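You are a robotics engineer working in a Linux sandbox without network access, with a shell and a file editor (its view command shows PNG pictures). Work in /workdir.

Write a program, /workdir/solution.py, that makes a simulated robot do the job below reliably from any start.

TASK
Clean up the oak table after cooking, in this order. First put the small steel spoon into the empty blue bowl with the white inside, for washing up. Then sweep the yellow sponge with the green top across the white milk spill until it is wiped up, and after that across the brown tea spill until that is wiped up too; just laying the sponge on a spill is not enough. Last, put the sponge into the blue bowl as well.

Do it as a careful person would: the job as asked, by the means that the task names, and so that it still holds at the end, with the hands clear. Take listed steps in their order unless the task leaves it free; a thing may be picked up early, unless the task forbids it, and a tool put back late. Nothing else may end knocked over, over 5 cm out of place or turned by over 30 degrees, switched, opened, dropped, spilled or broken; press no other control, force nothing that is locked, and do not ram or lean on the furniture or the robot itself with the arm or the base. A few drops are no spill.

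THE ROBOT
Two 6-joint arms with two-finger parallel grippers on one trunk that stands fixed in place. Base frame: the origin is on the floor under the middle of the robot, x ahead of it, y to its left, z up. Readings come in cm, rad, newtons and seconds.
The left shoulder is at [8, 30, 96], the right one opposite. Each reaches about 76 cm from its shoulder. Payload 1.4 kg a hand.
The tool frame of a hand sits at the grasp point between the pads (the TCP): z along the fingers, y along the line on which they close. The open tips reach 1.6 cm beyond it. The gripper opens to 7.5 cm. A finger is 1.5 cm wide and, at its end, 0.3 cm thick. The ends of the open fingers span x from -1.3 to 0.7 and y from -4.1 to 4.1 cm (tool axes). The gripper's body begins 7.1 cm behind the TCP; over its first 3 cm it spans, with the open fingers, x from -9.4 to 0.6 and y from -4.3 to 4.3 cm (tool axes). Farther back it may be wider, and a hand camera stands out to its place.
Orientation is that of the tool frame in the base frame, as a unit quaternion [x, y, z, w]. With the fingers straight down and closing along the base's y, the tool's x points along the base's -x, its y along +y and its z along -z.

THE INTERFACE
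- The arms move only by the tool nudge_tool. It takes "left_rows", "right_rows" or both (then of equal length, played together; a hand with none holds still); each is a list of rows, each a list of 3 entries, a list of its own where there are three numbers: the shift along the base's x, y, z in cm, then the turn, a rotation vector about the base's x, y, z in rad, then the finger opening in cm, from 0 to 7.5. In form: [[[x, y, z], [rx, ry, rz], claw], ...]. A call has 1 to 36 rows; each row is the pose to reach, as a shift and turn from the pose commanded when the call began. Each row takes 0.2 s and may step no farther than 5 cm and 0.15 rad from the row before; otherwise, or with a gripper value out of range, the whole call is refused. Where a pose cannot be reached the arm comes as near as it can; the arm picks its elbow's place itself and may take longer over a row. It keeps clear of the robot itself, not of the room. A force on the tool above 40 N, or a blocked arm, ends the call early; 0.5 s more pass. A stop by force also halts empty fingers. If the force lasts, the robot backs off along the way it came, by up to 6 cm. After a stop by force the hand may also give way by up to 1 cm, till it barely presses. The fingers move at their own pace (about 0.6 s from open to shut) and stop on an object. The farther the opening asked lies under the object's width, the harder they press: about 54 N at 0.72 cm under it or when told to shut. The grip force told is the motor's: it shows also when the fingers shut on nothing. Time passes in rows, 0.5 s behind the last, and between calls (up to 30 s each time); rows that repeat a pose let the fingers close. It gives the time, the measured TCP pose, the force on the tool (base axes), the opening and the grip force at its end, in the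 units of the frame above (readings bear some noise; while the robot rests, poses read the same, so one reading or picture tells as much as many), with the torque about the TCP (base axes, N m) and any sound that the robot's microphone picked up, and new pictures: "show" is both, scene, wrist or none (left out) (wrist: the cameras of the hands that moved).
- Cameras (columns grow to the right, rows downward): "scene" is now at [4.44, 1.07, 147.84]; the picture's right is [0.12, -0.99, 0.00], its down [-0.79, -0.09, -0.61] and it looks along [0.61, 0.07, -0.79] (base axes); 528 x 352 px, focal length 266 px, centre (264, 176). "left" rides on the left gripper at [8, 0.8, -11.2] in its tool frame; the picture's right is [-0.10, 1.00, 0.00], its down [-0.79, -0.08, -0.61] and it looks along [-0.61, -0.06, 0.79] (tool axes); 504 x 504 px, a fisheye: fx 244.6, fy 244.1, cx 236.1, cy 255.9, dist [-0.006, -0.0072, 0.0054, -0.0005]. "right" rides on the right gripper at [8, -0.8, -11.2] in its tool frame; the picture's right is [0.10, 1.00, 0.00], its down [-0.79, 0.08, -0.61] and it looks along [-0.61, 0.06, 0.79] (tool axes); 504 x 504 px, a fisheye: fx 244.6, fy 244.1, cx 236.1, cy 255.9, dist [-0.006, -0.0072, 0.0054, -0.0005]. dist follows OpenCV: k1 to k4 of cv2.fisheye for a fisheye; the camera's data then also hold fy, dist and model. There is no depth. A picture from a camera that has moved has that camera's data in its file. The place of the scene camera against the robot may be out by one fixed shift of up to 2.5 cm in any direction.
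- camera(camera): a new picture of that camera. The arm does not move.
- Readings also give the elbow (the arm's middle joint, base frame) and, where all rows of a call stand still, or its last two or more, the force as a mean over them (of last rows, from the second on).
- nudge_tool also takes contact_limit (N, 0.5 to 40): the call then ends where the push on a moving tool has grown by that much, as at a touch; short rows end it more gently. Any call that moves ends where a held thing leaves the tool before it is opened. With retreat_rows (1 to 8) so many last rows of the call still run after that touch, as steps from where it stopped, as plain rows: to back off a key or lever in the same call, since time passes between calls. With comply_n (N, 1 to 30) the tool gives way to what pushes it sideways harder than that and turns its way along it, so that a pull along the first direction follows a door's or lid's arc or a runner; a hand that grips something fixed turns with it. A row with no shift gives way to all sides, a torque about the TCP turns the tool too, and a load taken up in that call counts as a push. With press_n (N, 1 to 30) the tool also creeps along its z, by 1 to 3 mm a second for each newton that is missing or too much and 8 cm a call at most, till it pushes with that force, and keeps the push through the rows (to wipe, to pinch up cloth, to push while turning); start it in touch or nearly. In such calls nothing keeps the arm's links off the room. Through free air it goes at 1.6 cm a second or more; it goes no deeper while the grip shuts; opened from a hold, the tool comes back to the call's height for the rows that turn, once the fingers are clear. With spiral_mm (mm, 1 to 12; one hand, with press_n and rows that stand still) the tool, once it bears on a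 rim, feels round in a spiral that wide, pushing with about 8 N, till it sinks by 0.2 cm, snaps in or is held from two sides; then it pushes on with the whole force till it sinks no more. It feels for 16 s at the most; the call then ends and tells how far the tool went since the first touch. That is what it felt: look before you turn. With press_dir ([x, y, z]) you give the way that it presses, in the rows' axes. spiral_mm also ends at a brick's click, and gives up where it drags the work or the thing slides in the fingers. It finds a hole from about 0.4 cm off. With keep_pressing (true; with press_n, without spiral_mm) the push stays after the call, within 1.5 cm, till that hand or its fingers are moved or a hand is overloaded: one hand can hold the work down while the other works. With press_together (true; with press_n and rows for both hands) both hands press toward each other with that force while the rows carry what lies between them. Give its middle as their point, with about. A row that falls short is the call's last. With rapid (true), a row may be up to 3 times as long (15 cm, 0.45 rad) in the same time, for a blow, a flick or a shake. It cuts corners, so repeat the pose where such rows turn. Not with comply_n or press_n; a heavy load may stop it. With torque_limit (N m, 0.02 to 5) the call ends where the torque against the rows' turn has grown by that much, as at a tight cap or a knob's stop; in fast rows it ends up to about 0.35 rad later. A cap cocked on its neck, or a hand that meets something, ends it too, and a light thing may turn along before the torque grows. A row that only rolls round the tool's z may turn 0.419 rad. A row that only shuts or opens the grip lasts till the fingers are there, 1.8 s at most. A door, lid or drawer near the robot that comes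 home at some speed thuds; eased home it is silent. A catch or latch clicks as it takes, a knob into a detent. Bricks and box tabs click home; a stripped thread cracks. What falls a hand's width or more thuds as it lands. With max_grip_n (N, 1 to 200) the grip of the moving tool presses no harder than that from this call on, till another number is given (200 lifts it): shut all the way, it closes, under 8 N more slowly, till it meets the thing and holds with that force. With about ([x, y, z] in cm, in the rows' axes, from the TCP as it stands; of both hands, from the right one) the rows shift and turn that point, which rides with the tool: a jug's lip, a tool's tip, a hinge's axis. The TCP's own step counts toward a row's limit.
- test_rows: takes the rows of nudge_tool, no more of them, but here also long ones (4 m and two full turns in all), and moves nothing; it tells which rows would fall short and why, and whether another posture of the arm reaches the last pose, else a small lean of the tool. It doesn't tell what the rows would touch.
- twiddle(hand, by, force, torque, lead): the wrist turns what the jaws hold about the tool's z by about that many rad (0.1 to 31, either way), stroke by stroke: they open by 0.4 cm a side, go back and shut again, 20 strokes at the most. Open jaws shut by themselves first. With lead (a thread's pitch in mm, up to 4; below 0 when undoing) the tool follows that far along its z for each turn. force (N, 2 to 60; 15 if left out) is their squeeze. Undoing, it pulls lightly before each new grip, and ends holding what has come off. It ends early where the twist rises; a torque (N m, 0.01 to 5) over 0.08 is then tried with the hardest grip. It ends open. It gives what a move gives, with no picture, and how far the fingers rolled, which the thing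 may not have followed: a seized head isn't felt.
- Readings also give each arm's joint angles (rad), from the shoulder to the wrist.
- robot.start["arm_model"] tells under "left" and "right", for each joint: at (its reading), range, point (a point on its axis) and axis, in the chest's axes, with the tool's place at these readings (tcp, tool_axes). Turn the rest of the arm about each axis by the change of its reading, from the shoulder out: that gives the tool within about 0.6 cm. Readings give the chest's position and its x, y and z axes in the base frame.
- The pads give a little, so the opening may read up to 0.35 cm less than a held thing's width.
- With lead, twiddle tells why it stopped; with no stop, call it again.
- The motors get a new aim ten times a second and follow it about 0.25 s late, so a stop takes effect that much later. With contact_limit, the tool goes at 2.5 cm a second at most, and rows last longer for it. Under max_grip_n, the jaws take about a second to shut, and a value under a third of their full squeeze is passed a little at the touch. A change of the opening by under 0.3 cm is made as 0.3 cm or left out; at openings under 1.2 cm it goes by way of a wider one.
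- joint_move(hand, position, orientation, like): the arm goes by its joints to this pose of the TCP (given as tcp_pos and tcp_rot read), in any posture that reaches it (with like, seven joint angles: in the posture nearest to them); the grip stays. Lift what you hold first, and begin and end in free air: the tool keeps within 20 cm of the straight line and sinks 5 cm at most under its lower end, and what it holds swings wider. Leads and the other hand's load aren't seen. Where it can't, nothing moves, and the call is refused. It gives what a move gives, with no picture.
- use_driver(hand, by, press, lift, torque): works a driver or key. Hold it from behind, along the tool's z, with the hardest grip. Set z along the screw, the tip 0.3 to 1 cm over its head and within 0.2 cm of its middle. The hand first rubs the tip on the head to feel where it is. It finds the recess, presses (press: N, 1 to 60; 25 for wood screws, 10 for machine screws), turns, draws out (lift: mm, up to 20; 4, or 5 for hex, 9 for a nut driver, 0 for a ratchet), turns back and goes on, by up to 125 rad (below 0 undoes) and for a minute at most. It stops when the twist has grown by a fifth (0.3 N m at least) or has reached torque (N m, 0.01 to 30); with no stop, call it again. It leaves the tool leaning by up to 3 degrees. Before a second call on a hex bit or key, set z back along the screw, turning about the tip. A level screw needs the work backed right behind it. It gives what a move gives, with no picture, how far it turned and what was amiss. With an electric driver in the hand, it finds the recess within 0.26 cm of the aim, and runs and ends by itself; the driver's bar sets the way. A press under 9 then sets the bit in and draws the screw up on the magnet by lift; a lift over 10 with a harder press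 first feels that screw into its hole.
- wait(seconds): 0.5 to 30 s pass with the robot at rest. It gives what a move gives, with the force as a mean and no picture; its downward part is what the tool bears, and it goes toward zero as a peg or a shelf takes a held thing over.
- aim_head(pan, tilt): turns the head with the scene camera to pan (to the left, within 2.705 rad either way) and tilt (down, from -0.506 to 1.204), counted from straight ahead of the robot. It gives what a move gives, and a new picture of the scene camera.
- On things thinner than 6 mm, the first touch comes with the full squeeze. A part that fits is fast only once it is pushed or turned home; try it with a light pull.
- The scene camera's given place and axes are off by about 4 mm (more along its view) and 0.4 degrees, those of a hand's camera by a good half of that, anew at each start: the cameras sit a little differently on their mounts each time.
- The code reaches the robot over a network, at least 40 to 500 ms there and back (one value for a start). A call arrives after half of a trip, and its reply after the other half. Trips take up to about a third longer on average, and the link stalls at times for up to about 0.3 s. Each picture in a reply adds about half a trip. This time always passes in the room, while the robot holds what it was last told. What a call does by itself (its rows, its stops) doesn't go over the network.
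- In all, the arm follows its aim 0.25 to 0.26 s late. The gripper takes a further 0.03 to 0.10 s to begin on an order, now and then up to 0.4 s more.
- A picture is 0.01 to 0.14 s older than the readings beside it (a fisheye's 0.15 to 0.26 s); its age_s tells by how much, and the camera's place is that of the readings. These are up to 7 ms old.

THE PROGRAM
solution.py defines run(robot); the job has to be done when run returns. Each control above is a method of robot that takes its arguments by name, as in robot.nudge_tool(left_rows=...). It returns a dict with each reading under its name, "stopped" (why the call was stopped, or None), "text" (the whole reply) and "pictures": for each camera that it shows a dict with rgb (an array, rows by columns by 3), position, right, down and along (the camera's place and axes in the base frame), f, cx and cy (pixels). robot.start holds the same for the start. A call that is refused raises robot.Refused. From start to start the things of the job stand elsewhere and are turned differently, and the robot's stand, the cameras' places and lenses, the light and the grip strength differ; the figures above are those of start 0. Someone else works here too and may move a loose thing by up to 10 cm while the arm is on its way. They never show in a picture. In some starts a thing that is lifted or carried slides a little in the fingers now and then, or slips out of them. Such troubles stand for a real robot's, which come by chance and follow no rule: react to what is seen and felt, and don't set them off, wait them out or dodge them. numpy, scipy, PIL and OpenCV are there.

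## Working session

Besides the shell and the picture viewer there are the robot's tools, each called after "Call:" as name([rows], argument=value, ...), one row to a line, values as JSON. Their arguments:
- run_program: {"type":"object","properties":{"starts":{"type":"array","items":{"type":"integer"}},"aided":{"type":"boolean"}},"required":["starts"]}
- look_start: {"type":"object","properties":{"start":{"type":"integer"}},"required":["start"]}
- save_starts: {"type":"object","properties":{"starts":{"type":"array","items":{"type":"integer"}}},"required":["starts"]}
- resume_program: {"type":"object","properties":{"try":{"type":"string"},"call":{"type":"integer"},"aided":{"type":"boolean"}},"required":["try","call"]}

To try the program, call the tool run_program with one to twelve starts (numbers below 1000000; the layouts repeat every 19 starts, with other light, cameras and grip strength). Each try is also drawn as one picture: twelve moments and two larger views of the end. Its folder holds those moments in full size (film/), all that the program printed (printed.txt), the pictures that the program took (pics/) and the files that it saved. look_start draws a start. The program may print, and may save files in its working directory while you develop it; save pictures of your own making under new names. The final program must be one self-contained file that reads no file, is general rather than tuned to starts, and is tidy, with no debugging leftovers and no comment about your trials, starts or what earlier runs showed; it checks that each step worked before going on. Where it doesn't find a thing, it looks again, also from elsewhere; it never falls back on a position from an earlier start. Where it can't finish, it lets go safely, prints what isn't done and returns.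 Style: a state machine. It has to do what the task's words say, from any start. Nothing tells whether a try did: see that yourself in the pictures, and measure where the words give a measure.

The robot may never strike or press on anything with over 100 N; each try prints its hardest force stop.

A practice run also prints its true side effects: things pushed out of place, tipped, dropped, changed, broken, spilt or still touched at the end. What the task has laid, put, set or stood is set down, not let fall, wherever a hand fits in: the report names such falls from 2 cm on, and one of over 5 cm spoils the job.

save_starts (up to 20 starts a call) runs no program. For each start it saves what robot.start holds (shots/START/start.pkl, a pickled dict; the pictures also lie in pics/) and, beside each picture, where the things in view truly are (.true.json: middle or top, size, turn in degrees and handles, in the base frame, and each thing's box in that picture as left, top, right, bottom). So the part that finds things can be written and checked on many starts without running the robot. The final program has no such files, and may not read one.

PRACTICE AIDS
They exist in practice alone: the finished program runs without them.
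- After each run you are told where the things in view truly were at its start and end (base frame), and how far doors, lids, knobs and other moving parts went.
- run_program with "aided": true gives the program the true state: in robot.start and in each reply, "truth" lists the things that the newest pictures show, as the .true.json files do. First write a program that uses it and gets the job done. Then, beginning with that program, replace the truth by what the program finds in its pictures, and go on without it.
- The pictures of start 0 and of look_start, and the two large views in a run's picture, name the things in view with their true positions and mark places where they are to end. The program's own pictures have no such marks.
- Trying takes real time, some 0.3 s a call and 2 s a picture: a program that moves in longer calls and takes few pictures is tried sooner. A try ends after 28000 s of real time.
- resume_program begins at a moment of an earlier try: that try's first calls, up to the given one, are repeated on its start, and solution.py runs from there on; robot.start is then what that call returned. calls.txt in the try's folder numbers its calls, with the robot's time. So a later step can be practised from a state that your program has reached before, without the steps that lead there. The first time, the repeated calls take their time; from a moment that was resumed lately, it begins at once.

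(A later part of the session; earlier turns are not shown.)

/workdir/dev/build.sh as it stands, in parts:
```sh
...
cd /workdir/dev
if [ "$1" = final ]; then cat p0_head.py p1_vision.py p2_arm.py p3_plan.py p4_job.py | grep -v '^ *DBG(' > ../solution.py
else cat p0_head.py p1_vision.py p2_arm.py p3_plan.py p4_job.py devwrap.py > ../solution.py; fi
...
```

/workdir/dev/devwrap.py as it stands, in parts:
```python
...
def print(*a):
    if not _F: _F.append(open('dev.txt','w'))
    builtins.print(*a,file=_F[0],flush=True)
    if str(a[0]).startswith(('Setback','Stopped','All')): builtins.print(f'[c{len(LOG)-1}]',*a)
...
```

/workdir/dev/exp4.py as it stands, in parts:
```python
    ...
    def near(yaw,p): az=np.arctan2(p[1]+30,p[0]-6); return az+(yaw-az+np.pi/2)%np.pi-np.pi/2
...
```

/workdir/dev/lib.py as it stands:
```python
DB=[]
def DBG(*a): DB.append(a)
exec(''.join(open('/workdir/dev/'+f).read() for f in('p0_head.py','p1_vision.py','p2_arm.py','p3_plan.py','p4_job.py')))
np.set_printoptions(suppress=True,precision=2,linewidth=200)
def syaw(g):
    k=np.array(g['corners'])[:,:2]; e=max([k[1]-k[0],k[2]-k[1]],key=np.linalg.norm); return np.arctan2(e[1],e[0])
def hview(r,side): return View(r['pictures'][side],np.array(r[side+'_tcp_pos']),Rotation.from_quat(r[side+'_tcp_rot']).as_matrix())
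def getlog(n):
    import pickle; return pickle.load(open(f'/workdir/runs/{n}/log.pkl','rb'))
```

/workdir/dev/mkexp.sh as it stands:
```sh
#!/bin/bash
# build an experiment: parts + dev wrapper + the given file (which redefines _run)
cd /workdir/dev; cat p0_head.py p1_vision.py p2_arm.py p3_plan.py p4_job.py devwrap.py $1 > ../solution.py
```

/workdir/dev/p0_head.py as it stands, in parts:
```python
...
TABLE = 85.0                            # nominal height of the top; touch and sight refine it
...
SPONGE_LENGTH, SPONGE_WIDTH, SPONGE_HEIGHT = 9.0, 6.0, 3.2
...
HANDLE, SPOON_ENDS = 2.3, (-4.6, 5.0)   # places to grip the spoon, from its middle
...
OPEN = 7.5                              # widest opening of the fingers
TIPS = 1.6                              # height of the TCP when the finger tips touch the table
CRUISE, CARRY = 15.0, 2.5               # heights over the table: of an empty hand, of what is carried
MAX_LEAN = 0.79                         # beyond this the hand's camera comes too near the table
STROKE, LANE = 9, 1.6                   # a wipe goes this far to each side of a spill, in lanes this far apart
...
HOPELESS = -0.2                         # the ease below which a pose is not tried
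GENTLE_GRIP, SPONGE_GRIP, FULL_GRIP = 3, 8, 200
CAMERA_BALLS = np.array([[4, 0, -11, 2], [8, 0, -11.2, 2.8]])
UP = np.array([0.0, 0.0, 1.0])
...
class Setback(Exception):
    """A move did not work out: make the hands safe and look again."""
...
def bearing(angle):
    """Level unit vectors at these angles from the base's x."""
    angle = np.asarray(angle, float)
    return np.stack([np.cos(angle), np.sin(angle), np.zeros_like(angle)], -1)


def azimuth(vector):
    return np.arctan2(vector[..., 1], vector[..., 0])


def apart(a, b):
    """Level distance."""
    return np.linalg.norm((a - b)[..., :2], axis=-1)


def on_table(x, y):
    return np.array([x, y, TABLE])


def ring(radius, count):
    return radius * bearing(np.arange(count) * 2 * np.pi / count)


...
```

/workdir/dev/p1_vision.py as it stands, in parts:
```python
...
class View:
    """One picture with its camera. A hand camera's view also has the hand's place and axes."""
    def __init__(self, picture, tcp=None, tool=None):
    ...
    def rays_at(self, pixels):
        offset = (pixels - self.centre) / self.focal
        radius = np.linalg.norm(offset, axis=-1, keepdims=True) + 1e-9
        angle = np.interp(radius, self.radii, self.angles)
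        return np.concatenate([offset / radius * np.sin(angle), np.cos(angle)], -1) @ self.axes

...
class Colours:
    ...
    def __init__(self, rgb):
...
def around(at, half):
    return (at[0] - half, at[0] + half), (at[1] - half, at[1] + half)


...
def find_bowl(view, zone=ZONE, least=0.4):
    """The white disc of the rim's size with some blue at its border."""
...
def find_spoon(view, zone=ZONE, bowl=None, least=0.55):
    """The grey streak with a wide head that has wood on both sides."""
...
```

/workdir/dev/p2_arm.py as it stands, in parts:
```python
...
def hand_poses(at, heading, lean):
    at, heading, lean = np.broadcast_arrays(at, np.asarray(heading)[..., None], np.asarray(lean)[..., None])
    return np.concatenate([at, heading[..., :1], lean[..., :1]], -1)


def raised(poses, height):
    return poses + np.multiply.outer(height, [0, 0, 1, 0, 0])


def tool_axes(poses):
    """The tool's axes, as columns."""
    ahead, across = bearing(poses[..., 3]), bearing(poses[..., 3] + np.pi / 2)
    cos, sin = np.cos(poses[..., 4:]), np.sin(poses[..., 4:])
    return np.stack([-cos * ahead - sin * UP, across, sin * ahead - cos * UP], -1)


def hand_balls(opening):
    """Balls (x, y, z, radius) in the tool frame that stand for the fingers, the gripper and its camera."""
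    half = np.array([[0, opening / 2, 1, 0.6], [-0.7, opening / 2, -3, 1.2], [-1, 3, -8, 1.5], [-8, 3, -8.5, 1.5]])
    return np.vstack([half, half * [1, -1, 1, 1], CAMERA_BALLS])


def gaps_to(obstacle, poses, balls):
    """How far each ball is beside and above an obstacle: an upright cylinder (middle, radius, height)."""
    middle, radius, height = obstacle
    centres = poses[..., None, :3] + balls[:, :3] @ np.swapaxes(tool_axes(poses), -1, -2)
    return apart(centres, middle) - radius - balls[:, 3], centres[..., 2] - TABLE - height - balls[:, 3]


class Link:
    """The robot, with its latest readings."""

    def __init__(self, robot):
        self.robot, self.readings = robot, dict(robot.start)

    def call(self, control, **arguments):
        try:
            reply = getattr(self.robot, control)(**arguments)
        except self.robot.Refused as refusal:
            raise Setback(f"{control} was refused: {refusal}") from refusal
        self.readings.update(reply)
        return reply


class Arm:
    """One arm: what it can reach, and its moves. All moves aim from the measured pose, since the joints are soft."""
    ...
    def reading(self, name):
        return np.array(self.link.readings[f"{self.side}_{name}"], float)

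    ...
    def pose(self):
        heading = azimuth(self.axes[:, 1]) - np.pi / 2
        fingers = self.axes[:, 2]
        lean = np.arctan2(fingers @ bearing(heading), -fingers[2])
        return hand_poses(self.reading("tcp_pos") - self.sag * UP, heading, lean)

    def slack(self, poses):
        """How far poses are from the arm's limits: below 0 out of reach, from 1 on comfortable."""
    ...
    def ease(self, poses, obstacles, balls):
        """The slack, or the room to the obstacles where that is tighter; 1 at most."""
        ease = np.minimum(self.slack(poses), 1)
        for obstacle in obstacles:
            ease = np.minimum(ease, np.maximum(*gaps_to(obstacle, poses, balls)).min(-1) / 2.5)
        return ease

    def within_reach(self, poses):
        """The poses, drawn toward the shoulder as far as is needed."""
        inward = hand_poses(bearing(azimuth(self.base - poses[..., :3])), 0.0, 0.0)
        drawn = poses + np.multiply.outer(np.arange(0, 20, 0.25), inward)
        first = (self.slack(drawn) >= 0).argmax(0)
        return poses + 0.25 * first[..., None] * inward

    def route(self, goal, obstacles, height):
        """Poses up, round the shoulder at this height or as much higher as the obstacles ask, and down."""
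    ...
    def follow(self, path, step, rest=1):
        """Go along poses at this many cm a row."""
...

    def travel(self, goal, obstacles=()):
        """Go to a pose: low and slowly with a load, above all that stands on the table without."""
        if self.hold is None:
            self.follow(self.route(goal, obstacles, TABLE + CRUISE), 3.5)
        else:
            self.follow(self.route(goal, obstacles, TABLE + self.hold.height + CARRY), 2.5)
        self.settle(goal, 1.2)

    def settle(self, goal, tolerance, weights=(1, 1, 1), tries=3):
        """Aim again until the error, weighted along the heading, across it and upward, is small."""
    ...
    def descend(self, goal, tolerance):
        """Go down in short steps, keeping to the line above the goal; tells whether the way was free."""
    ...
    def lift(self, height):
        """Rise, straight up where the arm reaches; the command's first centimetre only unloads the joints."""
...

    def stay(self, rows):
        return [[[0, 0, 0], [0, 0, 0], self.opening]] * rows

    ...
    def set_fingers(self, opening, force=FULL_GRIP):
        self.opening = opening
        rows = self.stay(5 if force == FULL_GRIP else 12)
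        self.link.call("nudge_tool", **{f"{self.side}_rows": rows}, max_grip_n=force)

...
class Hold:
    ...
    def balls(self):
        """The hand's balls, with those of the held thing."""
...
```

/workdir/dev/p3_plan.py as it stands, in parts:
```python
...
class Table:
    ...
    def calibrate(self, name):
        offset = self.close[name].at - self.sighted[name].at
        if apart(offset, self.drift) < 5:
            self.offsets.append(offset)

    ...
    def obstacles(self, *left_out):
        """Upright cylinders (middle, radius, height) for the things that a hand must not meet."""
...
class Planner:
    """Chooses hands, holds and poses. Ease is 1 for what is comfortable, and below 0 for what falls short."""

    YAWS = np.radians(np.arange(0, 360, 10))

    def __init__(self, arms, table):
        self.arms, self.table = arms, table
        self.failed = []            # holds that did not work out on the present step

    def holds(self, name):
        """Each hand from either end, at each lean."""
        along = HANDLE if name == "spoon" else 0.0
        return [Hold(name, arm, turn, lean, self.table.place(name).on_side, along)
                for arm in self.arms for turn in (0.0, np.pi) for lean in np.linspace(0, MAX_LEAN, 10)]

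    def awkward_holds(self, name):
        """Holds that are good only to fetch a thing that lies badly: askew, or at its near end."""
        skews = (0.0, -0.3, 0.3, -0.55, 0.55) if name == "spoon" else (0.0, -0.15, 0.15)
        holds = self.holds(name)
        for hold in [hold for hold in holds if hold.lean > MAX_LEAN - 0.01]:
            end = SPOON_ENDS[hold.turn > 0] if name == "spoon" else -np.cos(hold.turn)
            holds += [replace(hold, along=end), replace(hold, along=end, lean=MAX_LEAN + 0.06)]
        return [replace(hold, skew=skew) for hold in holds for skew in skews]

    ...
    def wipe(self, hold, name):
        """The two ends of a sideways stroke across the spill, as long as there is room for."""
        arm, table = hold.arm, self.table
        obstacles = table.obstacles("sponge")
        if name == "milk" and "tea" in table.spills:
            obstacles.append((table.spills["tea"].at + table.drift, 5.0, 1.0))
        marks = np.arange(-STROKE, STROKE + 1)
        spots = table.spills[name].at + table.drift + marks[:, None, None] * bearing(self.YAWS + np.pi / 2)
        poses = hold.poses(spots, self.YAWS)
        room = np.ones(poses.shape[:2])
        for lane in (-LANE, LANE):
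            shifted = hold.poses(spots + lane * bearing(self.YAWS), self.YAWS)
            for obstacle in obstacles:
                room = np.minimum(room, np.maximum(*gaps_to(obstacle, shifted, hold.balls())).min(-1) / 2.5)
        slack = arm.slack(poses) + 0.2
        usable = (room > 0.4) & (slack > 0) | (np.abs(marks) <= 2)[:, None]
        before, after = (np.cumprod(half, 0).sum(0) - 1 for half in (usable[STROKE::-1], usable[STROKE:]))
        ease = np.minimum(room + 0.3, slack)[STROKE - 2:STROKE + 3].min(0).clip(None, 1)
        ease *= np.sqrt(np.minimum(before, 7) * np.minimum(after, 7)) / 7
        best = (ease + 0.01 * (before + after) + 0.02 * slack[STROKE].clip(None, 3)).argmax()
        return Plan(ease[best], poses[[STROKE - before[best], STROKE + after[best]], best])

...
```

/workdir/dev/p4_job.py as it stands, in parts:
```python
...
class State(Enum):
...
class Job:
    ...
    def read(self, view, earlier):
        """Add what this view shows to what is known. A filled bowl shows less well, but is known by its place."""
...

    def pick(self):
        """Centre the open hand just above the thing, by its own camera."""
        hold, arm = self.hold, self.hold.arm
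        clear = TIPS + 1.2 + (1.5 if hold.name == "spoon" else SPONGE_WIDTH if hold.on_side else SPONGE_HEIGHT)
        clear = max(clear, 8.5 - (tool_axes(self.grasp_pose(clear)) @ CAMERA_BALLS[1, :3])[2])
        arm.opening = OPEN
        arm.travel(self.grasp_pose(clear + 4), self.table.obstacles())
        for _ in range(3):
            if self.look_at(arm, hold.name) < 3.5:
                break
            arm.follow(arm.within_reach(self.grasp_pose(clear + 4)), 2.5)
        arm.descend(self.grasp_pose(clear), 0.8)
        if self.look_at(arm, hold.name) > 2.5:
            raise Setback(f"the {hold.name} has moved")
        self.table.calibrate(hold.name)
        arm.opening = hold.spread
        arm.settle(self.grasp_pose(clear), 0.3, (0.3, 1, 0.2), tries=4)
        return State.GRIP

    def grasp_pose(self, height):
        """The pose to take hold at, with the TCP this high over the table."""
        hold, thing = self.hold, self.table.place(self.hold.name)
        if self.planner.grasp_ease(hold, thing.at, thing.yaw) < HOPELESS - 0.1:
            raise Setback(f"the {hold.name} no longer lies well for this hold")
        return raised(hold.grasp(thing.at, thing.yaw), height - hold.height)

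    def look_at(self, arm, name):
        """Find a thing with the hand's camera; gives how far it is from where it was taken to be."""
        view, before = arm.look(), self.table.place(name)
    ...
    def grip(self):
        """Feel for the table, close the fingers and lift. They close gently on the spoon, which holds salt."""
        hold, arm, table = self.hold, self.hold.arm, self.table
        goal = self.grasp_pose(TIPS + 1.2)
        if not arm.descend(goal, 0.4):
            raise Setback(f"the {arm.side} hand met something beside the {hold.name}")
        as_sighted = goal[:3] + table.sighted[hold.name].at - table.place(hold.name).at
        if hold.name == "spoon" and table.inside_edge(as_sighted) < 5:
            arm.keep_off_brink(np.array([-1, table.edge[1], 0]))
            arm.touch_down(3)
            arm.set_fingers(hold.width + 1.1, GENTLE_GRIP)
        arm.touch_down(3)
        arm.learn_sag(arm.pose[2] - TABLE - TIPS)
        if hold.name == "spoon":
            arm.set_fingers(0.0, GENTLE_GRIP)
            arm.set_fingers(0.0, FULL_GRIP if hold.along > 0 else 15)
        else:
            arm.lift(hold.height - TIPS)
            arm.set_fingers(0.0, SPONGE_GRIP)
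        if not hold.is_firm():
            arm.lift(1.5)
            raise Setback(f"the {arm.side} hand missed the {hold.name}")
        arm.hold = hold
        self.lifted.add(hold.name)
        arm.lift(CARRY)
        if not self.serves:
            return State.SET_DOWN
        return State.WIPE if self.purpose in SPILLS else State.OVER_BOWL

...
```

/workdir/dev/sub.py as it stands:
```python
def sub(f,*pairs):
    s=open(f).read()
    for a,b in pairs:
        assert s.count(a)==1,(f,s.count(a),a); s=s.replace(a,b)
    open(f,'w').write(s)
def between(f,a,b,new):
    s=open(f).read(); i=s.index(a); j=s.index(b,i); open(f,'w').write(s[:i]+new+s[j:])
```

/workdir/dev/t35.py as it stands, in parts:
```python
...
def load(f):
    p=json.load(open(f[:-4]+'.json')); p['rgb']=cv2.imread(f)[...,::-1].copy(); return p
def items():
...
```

View /tmp/a.png

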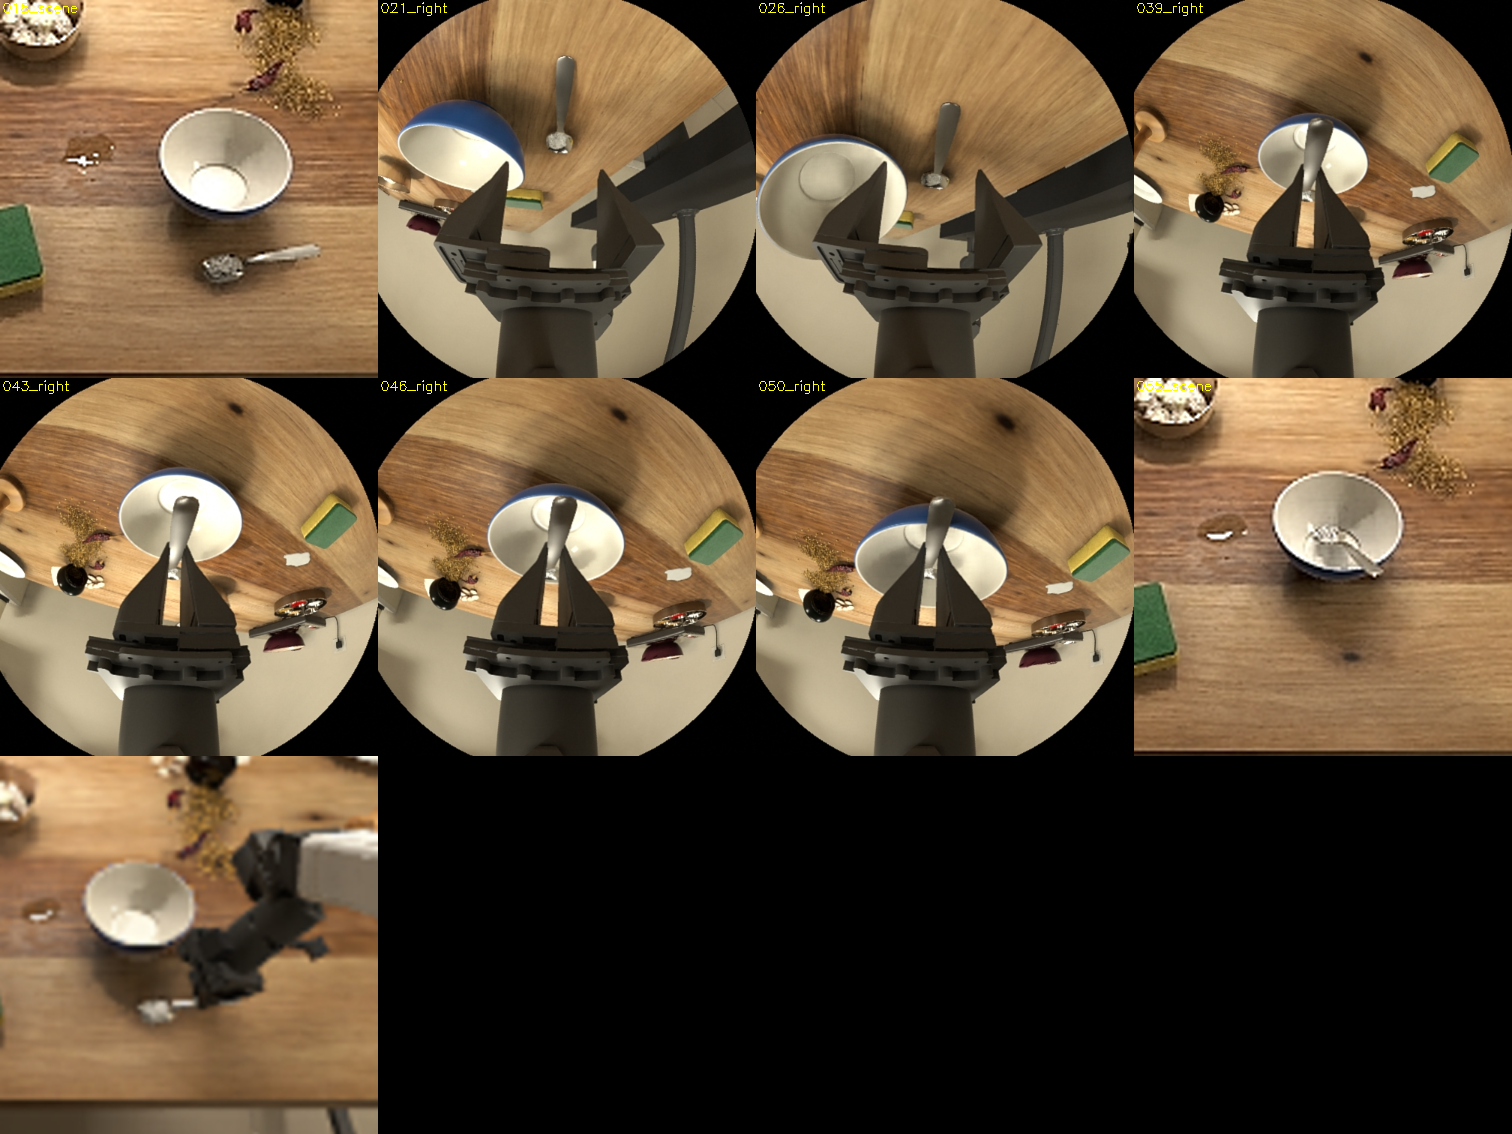

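```bash
cd /workdir/dev; cat > x1.py <<'E'
def _run(robot):
    a=Arm(Link(robot),'right'); T={t['name']:t for t in robot.start.get('truth') or []}
    r=robot.camera(camera='scene'); T={t['name']:t for t in r['truth']}
    builtins.print(a.pose[:3],np.degrees(a.pose[3:]),a.reading('opening'),T.get('cereal bowl',{}).get('centre'),T.get('steel spice spoon',{}).get('centre'))
E
./mkexp.sh x1.py; python3 - <<'E'
from t35 import *
for k in ('021','026'):
    p=load(f'/workdir/runs/026_start83/pics/{k}_right.png'); v=View(p); 
    ax=np.array([p['right'],p['down'],p['along']]).T@np.linalg.inv(np.array([[.1,1,0],[-.79,.08,-.61],[-.61,.06,.79]]).T)
    tcp=v.position-ax@[8,-.8,-11.2]; v=View(p,tcp,ax); s=find_spoon(v,around([40,-15],20)); b=find_bowl(v,around([50,-14],15))
    print(k,tcp,np.degrees(azimuth(ax[:,2])),np.degrees(np.arccos(-ax[2,2])),s.thing.at,np.degrees(s.thing.yaw),b and b.thing.at)
E
```

```text
021 [ 39.92 -19.33  93.96] 98.08876491305156 34.36874215340117 [ 39.8  -17.91  85.  ] 282.35820124205736 [ 49.7  -14.06  85.  ]
026 [ 40.94 -20.2   89.2 ] 100.80385884655321 34.14326965012272 [ 39.81 -17.43  85.  ] 282.18350735652024 None
```

Call:
resume_program(try="026_start83", call=19, aided=true)

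```text
start 83: the program ran to its end; ended at 53 s after 1 calls; force stops 0; side effects: cereal bowl tipped; cereal bowl was pushed out of place; cereal bowl is still touched; sponge was laid on the spill, not wiped over it; picture: runs/032_start83/film.png
truly, at the start (base frame, cm): steel spice spoon middle [33.6, -15.2, 85.6], turned -82.0 degrees; cereal bowl middle [49.5, -13.8, 88.4], turned 71.0 degrees; sponge middle [40.4, 10.6, 86.6]; red chilli powder cup middle [64.0, 38.3, 86.8], turned -90.0 degrees; salt cup middle [60.6, 45.2, 86.8], turned -90.0 degrees; wooden tikki presser middle [63.0, -43.5, 90.8], turned -90.0 degrees; long dried red chilli middle [68.9, -21.5, 85.5], turned -90.0 degrees; round steel masala box middle [66.1, 44.3, 86.7], turned -90.0 degrees; coriander powder cup middle [70.7, 39.6, 86.8], turned -90.0 degrees; turmeric cup middle [64.8, 51.1, 86.8], turned -90.0 degrees; dry mango powder cup middle [70.6, 47.0, 86.8], turned -90.0 degrees; boiled stubby yellow arbi middle [74.6, 11.2, 86.6]; boiled plump grey arbi middle [74.7, 8.4, 86.7]; curled dried red chilli middle [79.3, -21.4, 85.7], turned -90.0 degrees; round wooden board middle [68.0, -61.0, 86.0], turned -70.0 degrees; boiled round knobbed arbi middle [77.5, 9.2, 88.4]
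truly, at the end (base frame, cm): steel spice spoon middle [39.7, -17.9, 85.6], turned -76.0 degrees; cereal bowl middle [49.9, -13.8, 89.8], turned 85.0 degrees; sponge middle [40.4, 10.6, 86.6]; long dried red chilli middle [68.9, -21.5, 85.5], turned -90.0 degrees; wooden tikki presser middle [63.0, -43.5, 90.8], turned -90.0 degrees; salt cup middle [60.6, 45.2, 86.8], turned -90.0 degrees; curled dried red chilli middle [79.3, -21.4, 85.7], turned -90.0 degrees; red chilli powder cup middle [64.0, 38.3, 86.8], turned -90.0 degrees; turmeric cup middle [64.8, 51.1, 86.8], turned -90.0 degrees; round steel masala box middle [66.1, 44.3, 86.7], turned -90.0 degrees; boiled plump grey arbi middle [74.7, 8.4, 86.7]
[ 40.95 -20.35  89.17] [-257.54   34.22] 7.5 [49.9, -13.8, 89.8] [39.7, -17.9, 85.6]
```

```bash
cd /workdir/dev; python3 - <<'E'
from lib import *
b=on_table(49.5,-13.8)
for z in (92,91,90,89.17):
    p=np.array([40.95,-20.35,z,np.radians(102.5),np.radians(34.2)])
    rim=(b+ring(7.4,24)+6.8*UP-p[:3])@tool_axes(p); rim=rim[np.abs(rim[:,1])<6.5]
    print(z,'ease gaps open',np.maximum(*gaps_to((b,7.4,6.8),p,hand_balls(7.5)))[:8].round(1),'4.5',np.maximum(*gaps_to((b,7.4,6.8),p,hand_balls(4.5)))[:8].round(1)); print('   rim in tool',rim.round(1).tolist())
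E
ls ../runs/032_start83/film; python3 - <<'E'
import cv2,glob,numpy as np
a=cv2.imread('/workdir/runs/032_start83/film.png'); print(a.shape)
f=sorted(glob.glob('/workdir/runs/032_start83/pics/*scene.png'))[-1]
b=cv2.resize(cv2.imread(f)[100:250,220:400],None,fx=4,fy=4,interpolation=cv2.INTER_CUBIC)
c=cv2.resize(cv2.imread('/workdir/runs/026_start83/pics/026_right.png'),(600,600))
cv2.imwrite('/tmp/a.png',np.hstack([b,c]))
E
```

```text
92 ease gaps open [ 6.1  6.   6.3 10.2 -0.8  1.9  5.9 10.2] 4.5 [ 4.7  4.7  6.3 10.2  0.5  1.9  5.9 10.2]
   rim in tool [[-8.8, -5.8, 6.2], [-7.8, -4.3, 5.5], [-6.5, -3.2, 4.6], [-5.0, -2.5, 3.6], [-3.4, -2.4, 2.5], [-1.8, -2.7, 1.5], [-0.4, -3.5, 0.5], [0.9, -4.8, -0.3], [1.8, -6.3, -1.0]]
91 ease gaps open [ 6.1  6.   6.3  9.2 -0.8  0.9  4.9  9.2] 4.5 [4.7 4.7 6.3 9.2 0.5 0.9 4.9 9.2]
   rim in tool [[-9.4, -5.8, 5.4], [-8.3, -4.3, 4.7], [-7.0, -3.2, 3.8], [-5.5, -2.5, 2.8], [-3.9, -2.4, 1.7], [-2.4, -2.7, 0.6], [-0.9, -3.5, -0.3], [0.3, -4.8, -1.2], [1.2, -6.3, -1.8]]
90 ease gaps open [ 6.1  6.   6.3  8.2 -0.8 -0.1  3.9  8.2] 4.5 [4.7 4.7 6.3 8.2 0.5 0.8 3.9 8.2]
   rim in tool [[-9.9, -5.8, 4.6], [-8.9, -4.3, 3.9], [-7.6, -3.2, 3.0], [-6.1, -2.5, 2.0], [-4.5, -2.4, 0.9], [-2.9, -2.7, -0.2], [-1.5, -3.5, -1.2], [-0.3, -4.8, -2.0], [0.7, -6.3, -2.6]]
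89.17 ease gaps open [ 6.1  6.   6.3  7.4 -0.8 -0.3  3.   7.4] 4.5 [4.7 4.7 6.3 7.4 0.5 0.8 3.  7.4]
   rim in tool [[-10.4, -5.8, 3.9], [-9.4, -4.3, 3.2], [-8.1, -3.2, 2.3], [-6.6, -2.5, 1.3], [-5.0, -2.4, 0.2], [-3.4, -2.7, -0.9], [-1.9, -3.5, -1.9], [-0.7, -4.8, -2.7], [0.2, -6.3, -3.3]]
00_0s.png
01_9s.png
02_19s.png
03_19s.png
04_24s.png
05_30s.png
06_36s.png
07_45s.png
08_51s.png
09_51s.png
10_53s.png
11_53s.png
(1000, 1280, 3)
```

View /tmp/a.png

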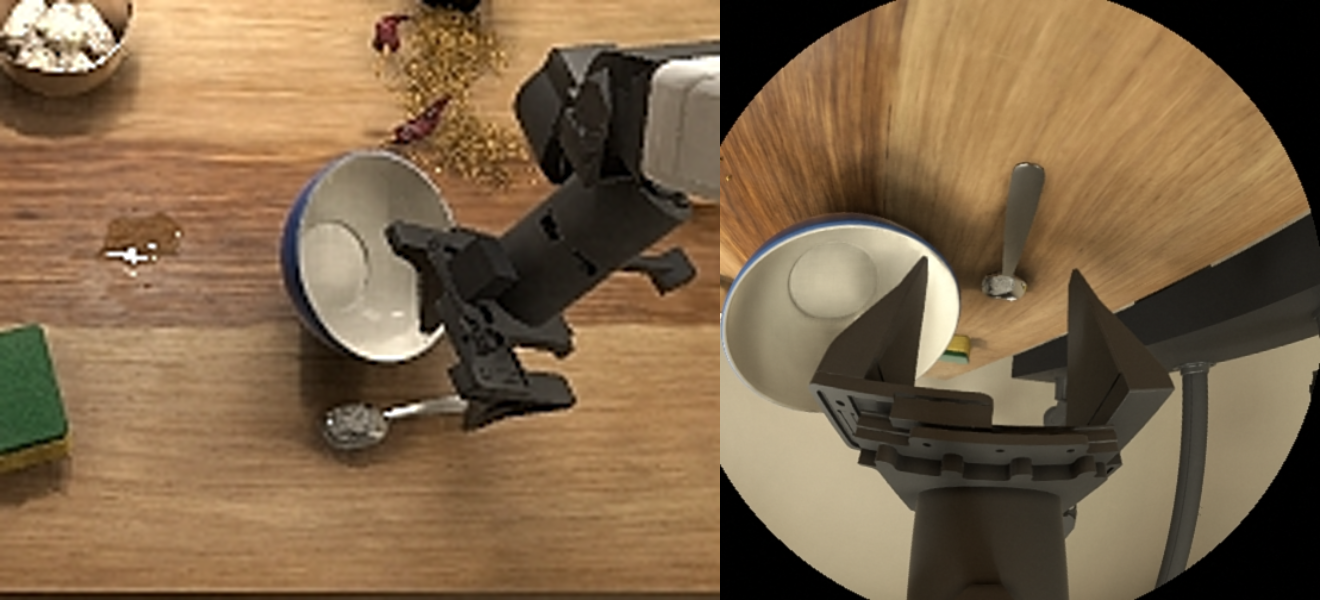

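```bash
cd /workdir/dev; python3 - <<'E'
from t35 import *
p=load('/workdir/runs/026_start83/pics/026_right.png'); p.update(position=[8,-.8,-11.2],right=[.1,1,0],down=[-.79,.08,-.61],along=[-.61,.06,.79]); v=View.__new__(View)
try: v.__init__(p)
except Exception as e: print(e)
for nm,(u,w) in dict(tipL=(922,258),outL=(812,375),inL=(880,380),farL=(915,385),railL=(855,445),tipR=(1073,270),outR=(1172,388),inR=(1115,390),farR=(1068,385),railR=(1120,440)).items():
    r=v.rays_at(np.array([(u-720)*.84,w*.84])); print(nm,[(v.position+r*(x-8)/r[0]).round(1).tolist() for x in (0.6,-3,-9)])
E
cd ../runs; python3 - <<'E'
import cv2,glob,numpy as np
ims=[]
for f,(a,b,c,d) in (('026_start81/pics/004_scene.png',(110,250,0,140)),('026_start83/pics/000_scene.png',(60,260,250,450))):
    ims.append(cv2.resize((255*(cv2.imread(f)[a:b,c:d]/255)**0.6).astype(np.uint8),(600,600),interpolation=cv2.INTER_CUBIC))
cv2.imwrite('/tmp/a.png',np.hstack(ims))
E
```

```text
tipL [[0.6, -4.2, 1.8], [-3.0, -5.8, 8.1], [-9.0, -8.6, 18.6]]
outL [[0.6, -6.4, -6.3], [-3.0, -9.1, -3.9], [-9.0, -13.7, 0.1]]
inL [[0.6, -3.9, -6.0], [-3.0, -5.4, -3.5], [-9.0, -7.9, 0.7]]
farL [[0.6, -2.7, -6.0], [-3.0, -3.7, -3.5], [-9.0, -5.2, 0.7]]
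railL [[0.6, -4.0, -8.4], [-3.0, -5.6, -7.0], [-9.0, -8.2, -4.7]]
tipR [[0.6, 3.8, 1.9], [-3.0, 6.1, 8.2], [-9.0, 9.8, 18.8]]
outR [[0.6, 6.3, -5.9], [-3.0, 9.8, -3.3], [-9.0, 15.6, 1.0]]
inR [[0.6, 3.8, -5.9], [-3.0, 6.1, -3.3], [-9.0, 9.9, 1.1]]
farR [[0.6, 2.2, -5.7], [-3.0, 3.6, -3.0], [-9.0, 6.0, 1.5]]
railR [[0.6, 3.5, -7.8], [-3.0, 5.6, -6.1], [-9.0, 9.1, -3.3]]
```

View /tmp/a.png

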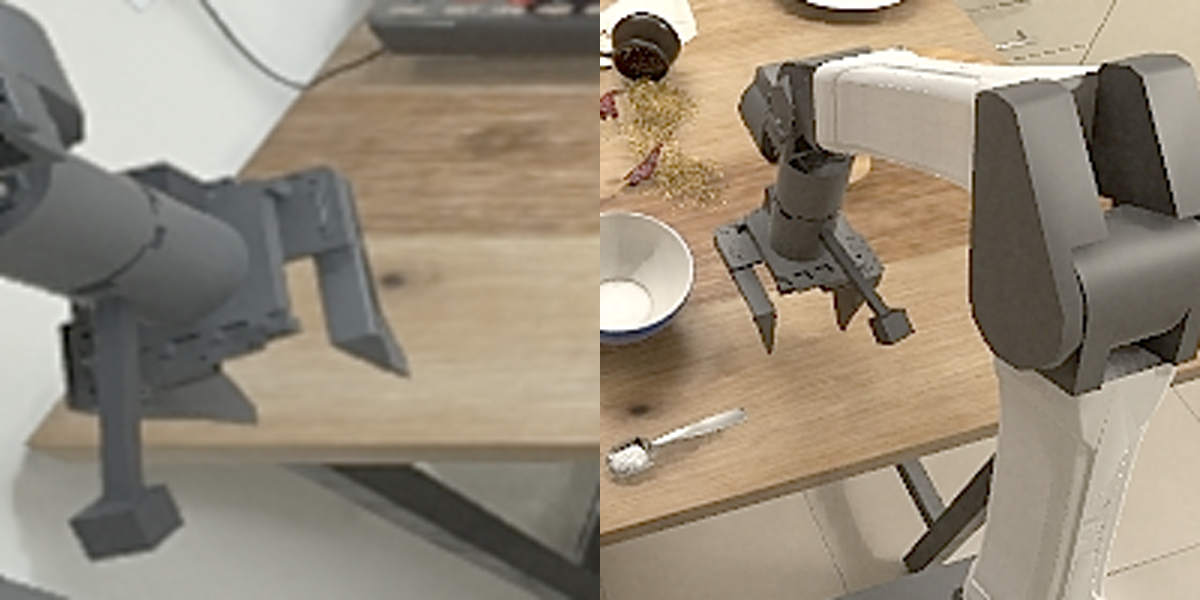

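```bash
cd /workdir/dev; cat > e.py <<'E'
exec(open('sub.py').read())
between('p2_arm.py','def hand_balls(','class Link','''def hand_balls(opening):
    """Balls (x, y, z, radius) in the tool frame that stand for the fingers, the gripper and its camera."""
    half = np.vstack([FINGER_BALLS + [0, opening / 2, 0, 0], BODY_BALLS])
    return np.vstack([half, half * [1, -1, 1, 1], CAMERA_BALLS])


def gaps_to(obstacle, poses, balls):
    """How far each ball is beside and above an obstacle: an upright cylinder (middle, radius, height)."""
    middle, radius, height = obstacle
    centres = poses[..., None, :3] + balls[:, :3] @ np.swapaxes(tool_axes(poses), -1, -2)
    return apart(centres, middle) - radius - balls[:, 3], centres[..., 2] - TABLE - height - balls[:, 3]


def room(poses, obstacles, balls):
    """The narrowest gap between the balls and the obstacles, at each pose."""
    gaps = [np.maximum(*gaps_to(obstacle, poses, balls)).min(-1) for obstacle in obstacles]
    return np.min([np.full(poses.shape[:-1], np.inf), *gaps], axis=0)


''')
sub('p0_head.py',
('''CAMERA_BALLS = np''','''FINGER_BALLS = np.array([[-0.3, 0.1, 0.9, 0.7], [-1.2, 0.5, -2.5, 1.4], [-0.8, 1.3, -5.8, 1.4],
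                         [-4.5, 1.3, -6.2, 1.4], [-8, 1.3, -7, 1.4]])
BODY_BALLS = np.array([[-1, 3, -8.5, 1.5], [-8, 3, -8.5, 1.5]])
CAMERA_BALLS = np'''))
sub('p2_arm.py',
('''        ease = np.minimum(self.slack(poses), 1)
        for obstacle in obstacles:
            ease = np.minimum(ease, np.maximum(*gaps_to(obstacle, poses, balls)).min(-1) / 2.5)
        return ease
''','''        roomy = np.interp(room(poses, obstacles, balls), [-10, 0, 1.2, 2.8], [-4, HOPELESS, 0.1, 1])
        return np.minimum(self.slack(poses), roomy)
'''),
('''    def stay(self, rows):''','''    def step_aside(self, obstacles):
        """Draw what is held out from under a rim, so that it can rise."""
        for obstacle in obstacles:
            shifts = np.vstack([np.zeros(3), *(ring(far, 12) for far in np.arange(1.0, 6.0))])
            poses = self.pose + hand_poses(shifts, 0.0, 0.0)
            free = (room(poses, [obstacle], self.hold.balls()) > 1.2) & (self.slack(poses) >= 0)
            if free.argmax():
                self.follow(poses[free.argmax()], 1.0)

    def stay(self, rows):'''))
sub('p2_arm.py',
('''        for obstacle in obstacles:
            shifts = np.vstack([np.zeros(3), *(ring(far, 12) for far in np.arange(1.0, 6.0))])
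            poses = self.pose + hand_poses(shifts, 0.0, 0.0)
            free = (room(poses, [obstacle], self.hold.balls()) > 1.2) & (self.slack(poses) >= 0)
            if free.argmax():
                self.follow(poses[free.argmax()], 1.0)
''','''        shifts = np.vstack([np.zeros(3), *(ring(far, 12) for far in np.arange(1.0, 6.0))])
        poses = self.pose + hand_poses(shifts, 0.0, 0.0)
        gaps = np.minimum(room(poses, obstacles, self.hold.balls()), 2.0)
        best = (gaps - 0.2 * apart(shifts, 0) + np.minimum(self.slack(poses), 0)).argmax()
        if best > 0:
            self.follow(self.within_reach(poses[best]), 1.0)
'''))
sub('p3_plan.py',
('''        room = np.ones(poses.shape[:2])
        for lane in (-LANE, LANE):
            shifted = hold.poses(spots + lane * bearing(self.YAWS), self.YAWS)
            for obstacle in obstacles:
                room = np.minimum(room, np.maximum(*gaps_to(obstacle, shifted, hold.balls())).min(-1) / 2.5)
''','''        lanes = np.array([hold.poses(spots + lane * bearing(self.YAWS), self.YAWS) for lane in (-LANE, LANE)])
        roomy = np.minimum(room(lanes, obstacles, hold.balls()).min(0) / 2.5, 1)
'''),
('''(room > 0.4) & (slack > 0)''','''(roomy > 0.4) & (slack > 0)'''),
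('''np.minimum(room + 0.3, slack)''','''np.minimum(roomy + 0.3, slack)'''),
('''        for hold in [hold for hold in holds if hold.lean > MAX_LEAN - 0.01]:
            end = SPOON_ENDS[hold.turn > 0] if name == "spoon" else -np.cos(hold.turn)
            holds += [replace(hold, along=end), replace(hold, along=end, lean=MAX_LEAN + 0.06)]
''','''        steepest = [replace(hold, lean=MAX_LEAN + 0.06) for hold in holds if hold.lean > MAX_LEAN - 0.01]
        for hold in holds[::3] + steepest:
            ends = SPOON_ENDS if name == "spoon" else (-np.cos(hold.turn),)
            holds += [replace(hold, along=end) for end in ends]
'''),
('''askew, or at its near end."""''','''askew, or at one end."""'''))
sub('p3_plan.py',
('''        steepest = [replace(hold, lean=MAX_LEAN + 0.06) for hold in holds if hold.lean > MAX_LEAN - 0.01]
        for hold in holds[::3] + steepest:
            ends = SPOON_ENDS if name == "spoon" else (-np.cos(hold.turn),)
            holds += [replace(hold, along=end) for end in ends]
''','''        for hold in self.holds(name, (0.0, 0.3, 0.55, MAX_LEAN, MAX_LEAN + 0.06)):
            holds += [replace(hold, along=end) for end in (SPOON_ENDS if name == "spoon" else [-np.cos(hold.turn)])]
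'''),
('''    def holds(self, name):''','''    def holds(self, name, leans=LEANS):'''),
('''for lean in np.linspace(0, MAX_LEAN, 10)]''','''for lean in leans]'''),
('''    YAWS = np.radians(np.arange(0, 360, 10))
''','''    YAWS = np.radians(np.arange(0, 360, 10))
    LEANS = np.linspace(0, MAX_LEAN, 10)
'''))
between('p4_job.py','    def pick(self):','    def grasp_pose','''    def pick(self):
        """Centre the hand just above the thing, by its own camera."""
        hold, arm = self.hold, self.hold.arm
        arm.opening = OPEN
        arm.travel(self.viewpoint(4), self.table.obstacles())
        for _ in range(3):
            if self.look_at(arm, hold.name) < 3.5:
                break
            arm.travel(self.viewpoint(4), self.table.obstacles(), arm.pose[2])
        arm.descend(self.viewpoint(), 0.8)
        if self.look_at(arm, hold.name) > 2.5:
            raise Setback(f"the {hold.name} has moved")
        self.table.calibrate(hold.name)
        if hold.spread < OPEN:
            arm.set_fingers(hold.spread)
        arm.settle(self.viewpoint(), 0.3, (0.3, 1, 0.2), tries=4)
        return State.GRIP

    def viewpoint(self, higher=0.0):
        """The lowest pose over the thing where the fingers and the camera clear it and all that stands near."""
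        hold = self.hold
        tall = 1.5 if hold.name == "spoon" else SPONGE_WIDTH if hold.on_side else SPONGE_HEIGHT
        poses = self.grasp_pose(TIPS + 1.2 + tall + np.arange(0, 10, 0.25))
        free = room(poses, self.table.obstacles(hold.name), hand_balls(hold.arm.opening)) > 2
        free &= poses[:, 2] + tool_axes(poses)[:, 2] @ CAMERA_BALLS[1, :3] > TABLE + 8.5
        return raised(poses[free.argmax()], higher)

''')
sub('p4_job.py',
('''        arm.lift(CARRY)
        if not self.serves:''','''        arm.lift(CARRY)
        arm.step_aside(table.obstacles(hold.name))
        if not self.serves:'''))
sub('p2_arm.py',
('''    def travel(self, goal, obstacles=()):
        """Go to a pose: low and slowly with a load, above all that stands on the table without."""
        if self.hold is None:
            self.follow(self.route(goal, obstacles, TABLE + CRUISE), 3.5)
''','''    def travel(self, goal, obstacles=(), height=TABLE + CRUISE):
        """Go to a pose: low and slowly with a load, above all that stands on the table without."""
        if self.hold is None:
            self.follow(self.route(goal, obstacles, height), 3.5)
'''))
E
cp p2_arm.py p3_plan.py p4_job.py p0_head.py /tmp/; python3 e.py; ./build.sh; cat tp.py mc.py
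```

```text
1400 ../solution.py
from lib import *; from common import load,IDS; from ds import masala; import time
for i in IDS:
    s,T=load(i)
    class R: start=s
    j=Job(R); t=j.table; m=masala(T) if ('round steel masala box' in T or 'wooden tikki presser' in T) else on_table(76.1,44.3)
    P=lambda n: on_table(*T[n]['centre'][:2])
    t.sighted={'bowl':Thing(P('cereal bowl')),'spoon':Thing(P('steel spice spoon'),np.radians(T['steel spice spoon']['yaw'])),'sponge':Thing(P('sponge'),syaw(T['sponge']))}
    t.spills={'milk':Spill('milk',m+[-14,-26.6,0],None),'tea':Spill('tea',m+[-10,-42.3,0],None)}
    o=f'{i} '; t0=time.time()
    for step in STEPS:
        n=tool_for(step); h,ok=j.planner.choose(n,step); th=t.place(n); p=j.planner.use(h,step)
        o+=f"| {step} {h.arm.side[0]} t{h.turn:.0f} l{np.degrees(h.lean):.0f} g{j.planner.grasp_ease(h,th.at,th.yaw):.1f} u{p.ease:.1f}{'' if ok else ' RELOC'} "
        if step in SPILLS: o+=f'len{apart(*p.poses):.0f} '
        if step=='spoon': t.sighted['spoon']=Thing(P('cereal bowl'),p.poses[3]-h.turn,in_bowl=True)
    print(o,f'{time.time()-t0:.1f}')
from lib import *; from common import load,IDS; from ds import masala
rng=np.random.default_rng(0)
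for name in('spoon','sponge'):
  tot=Counter(); bad=[]
  for i in IDS:
    s,T=load(i)
    class R: start=s
    j=Job(R); t=j.table; m=masala(T) if ('round steel masala box' in T or 'wooden tikki presser' in T) else on_table(76.1,44.3)
    P=lambda n: on_table(*T[n]['centre'][:2])
    base={'bowl':Thing(P('cereal bowl')),'spoon':Thing(P('steel spice spoon'),np.radians(T['steel spice spoon']['yaw'])),'sponge':Thing(P('sponge'),syaw(T['sponge']))}
    for k in range(60 if i in(3,17,11) else 10):
        t.sighted=dict(base); b=base[name]
        th=Thing(b.at+rng.uniform(6,10)*bearing(rng.uniform(0,6.28)),b.yaw+rng.uniform(-.4,.4)); t.sighted[name]=th
        pts=th.at+np.linspace(-1,1,7)[:,None]*(7 if name=='spoon' else 3)*bearing(th.yaw)
        r=1 if name=='spoon' else 3
        if apart(pts,base['bowl'].at).min()<7.4+r+0.5 or pts[:,0].min()<m[0]-39+r: continue
        if apart(pts,base['sponge' if name=='spoon' else 'spoon'].at).min()<6+r: continue
        g=max(j.planner.grasp_ease(h,th.at,th.yaw) for h in j.planner.holds(name)); f=max(j.planner.grasp_ease(h,th.at,th.yaw) for h in j.planner.awkward_holds(name))
        tot['n']+=1; tot['weak']+=g<0.1; tot['lost']+=g<HOPELESS; tot['lost far']+=max(g,f)<HOPELESS
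        if g<0.1 and f>HOPELESS and name=='spoon':
            h,_=j.planner.choose(name,'spoon'); print('    ',i,th.at[:2].round(),round(np.degrees(th.yaw)),h.arm.side,round(h.turn),round(h.lean,2),h.along,h.skew,j.planner.grasp_ease(h,th.at,th.yaw).round(1))
        if max(g,f)<HOPELESS: bad.append((i,th.at[:2].round().tolist(),round(np.degrees(th.yaw)),round(max(g,f),1),'bowl %.0f'%apart(pts,base['bowl'].at).min()))
  print(name,tot); 
  for b in bad[:25]: print('  ',b)
```

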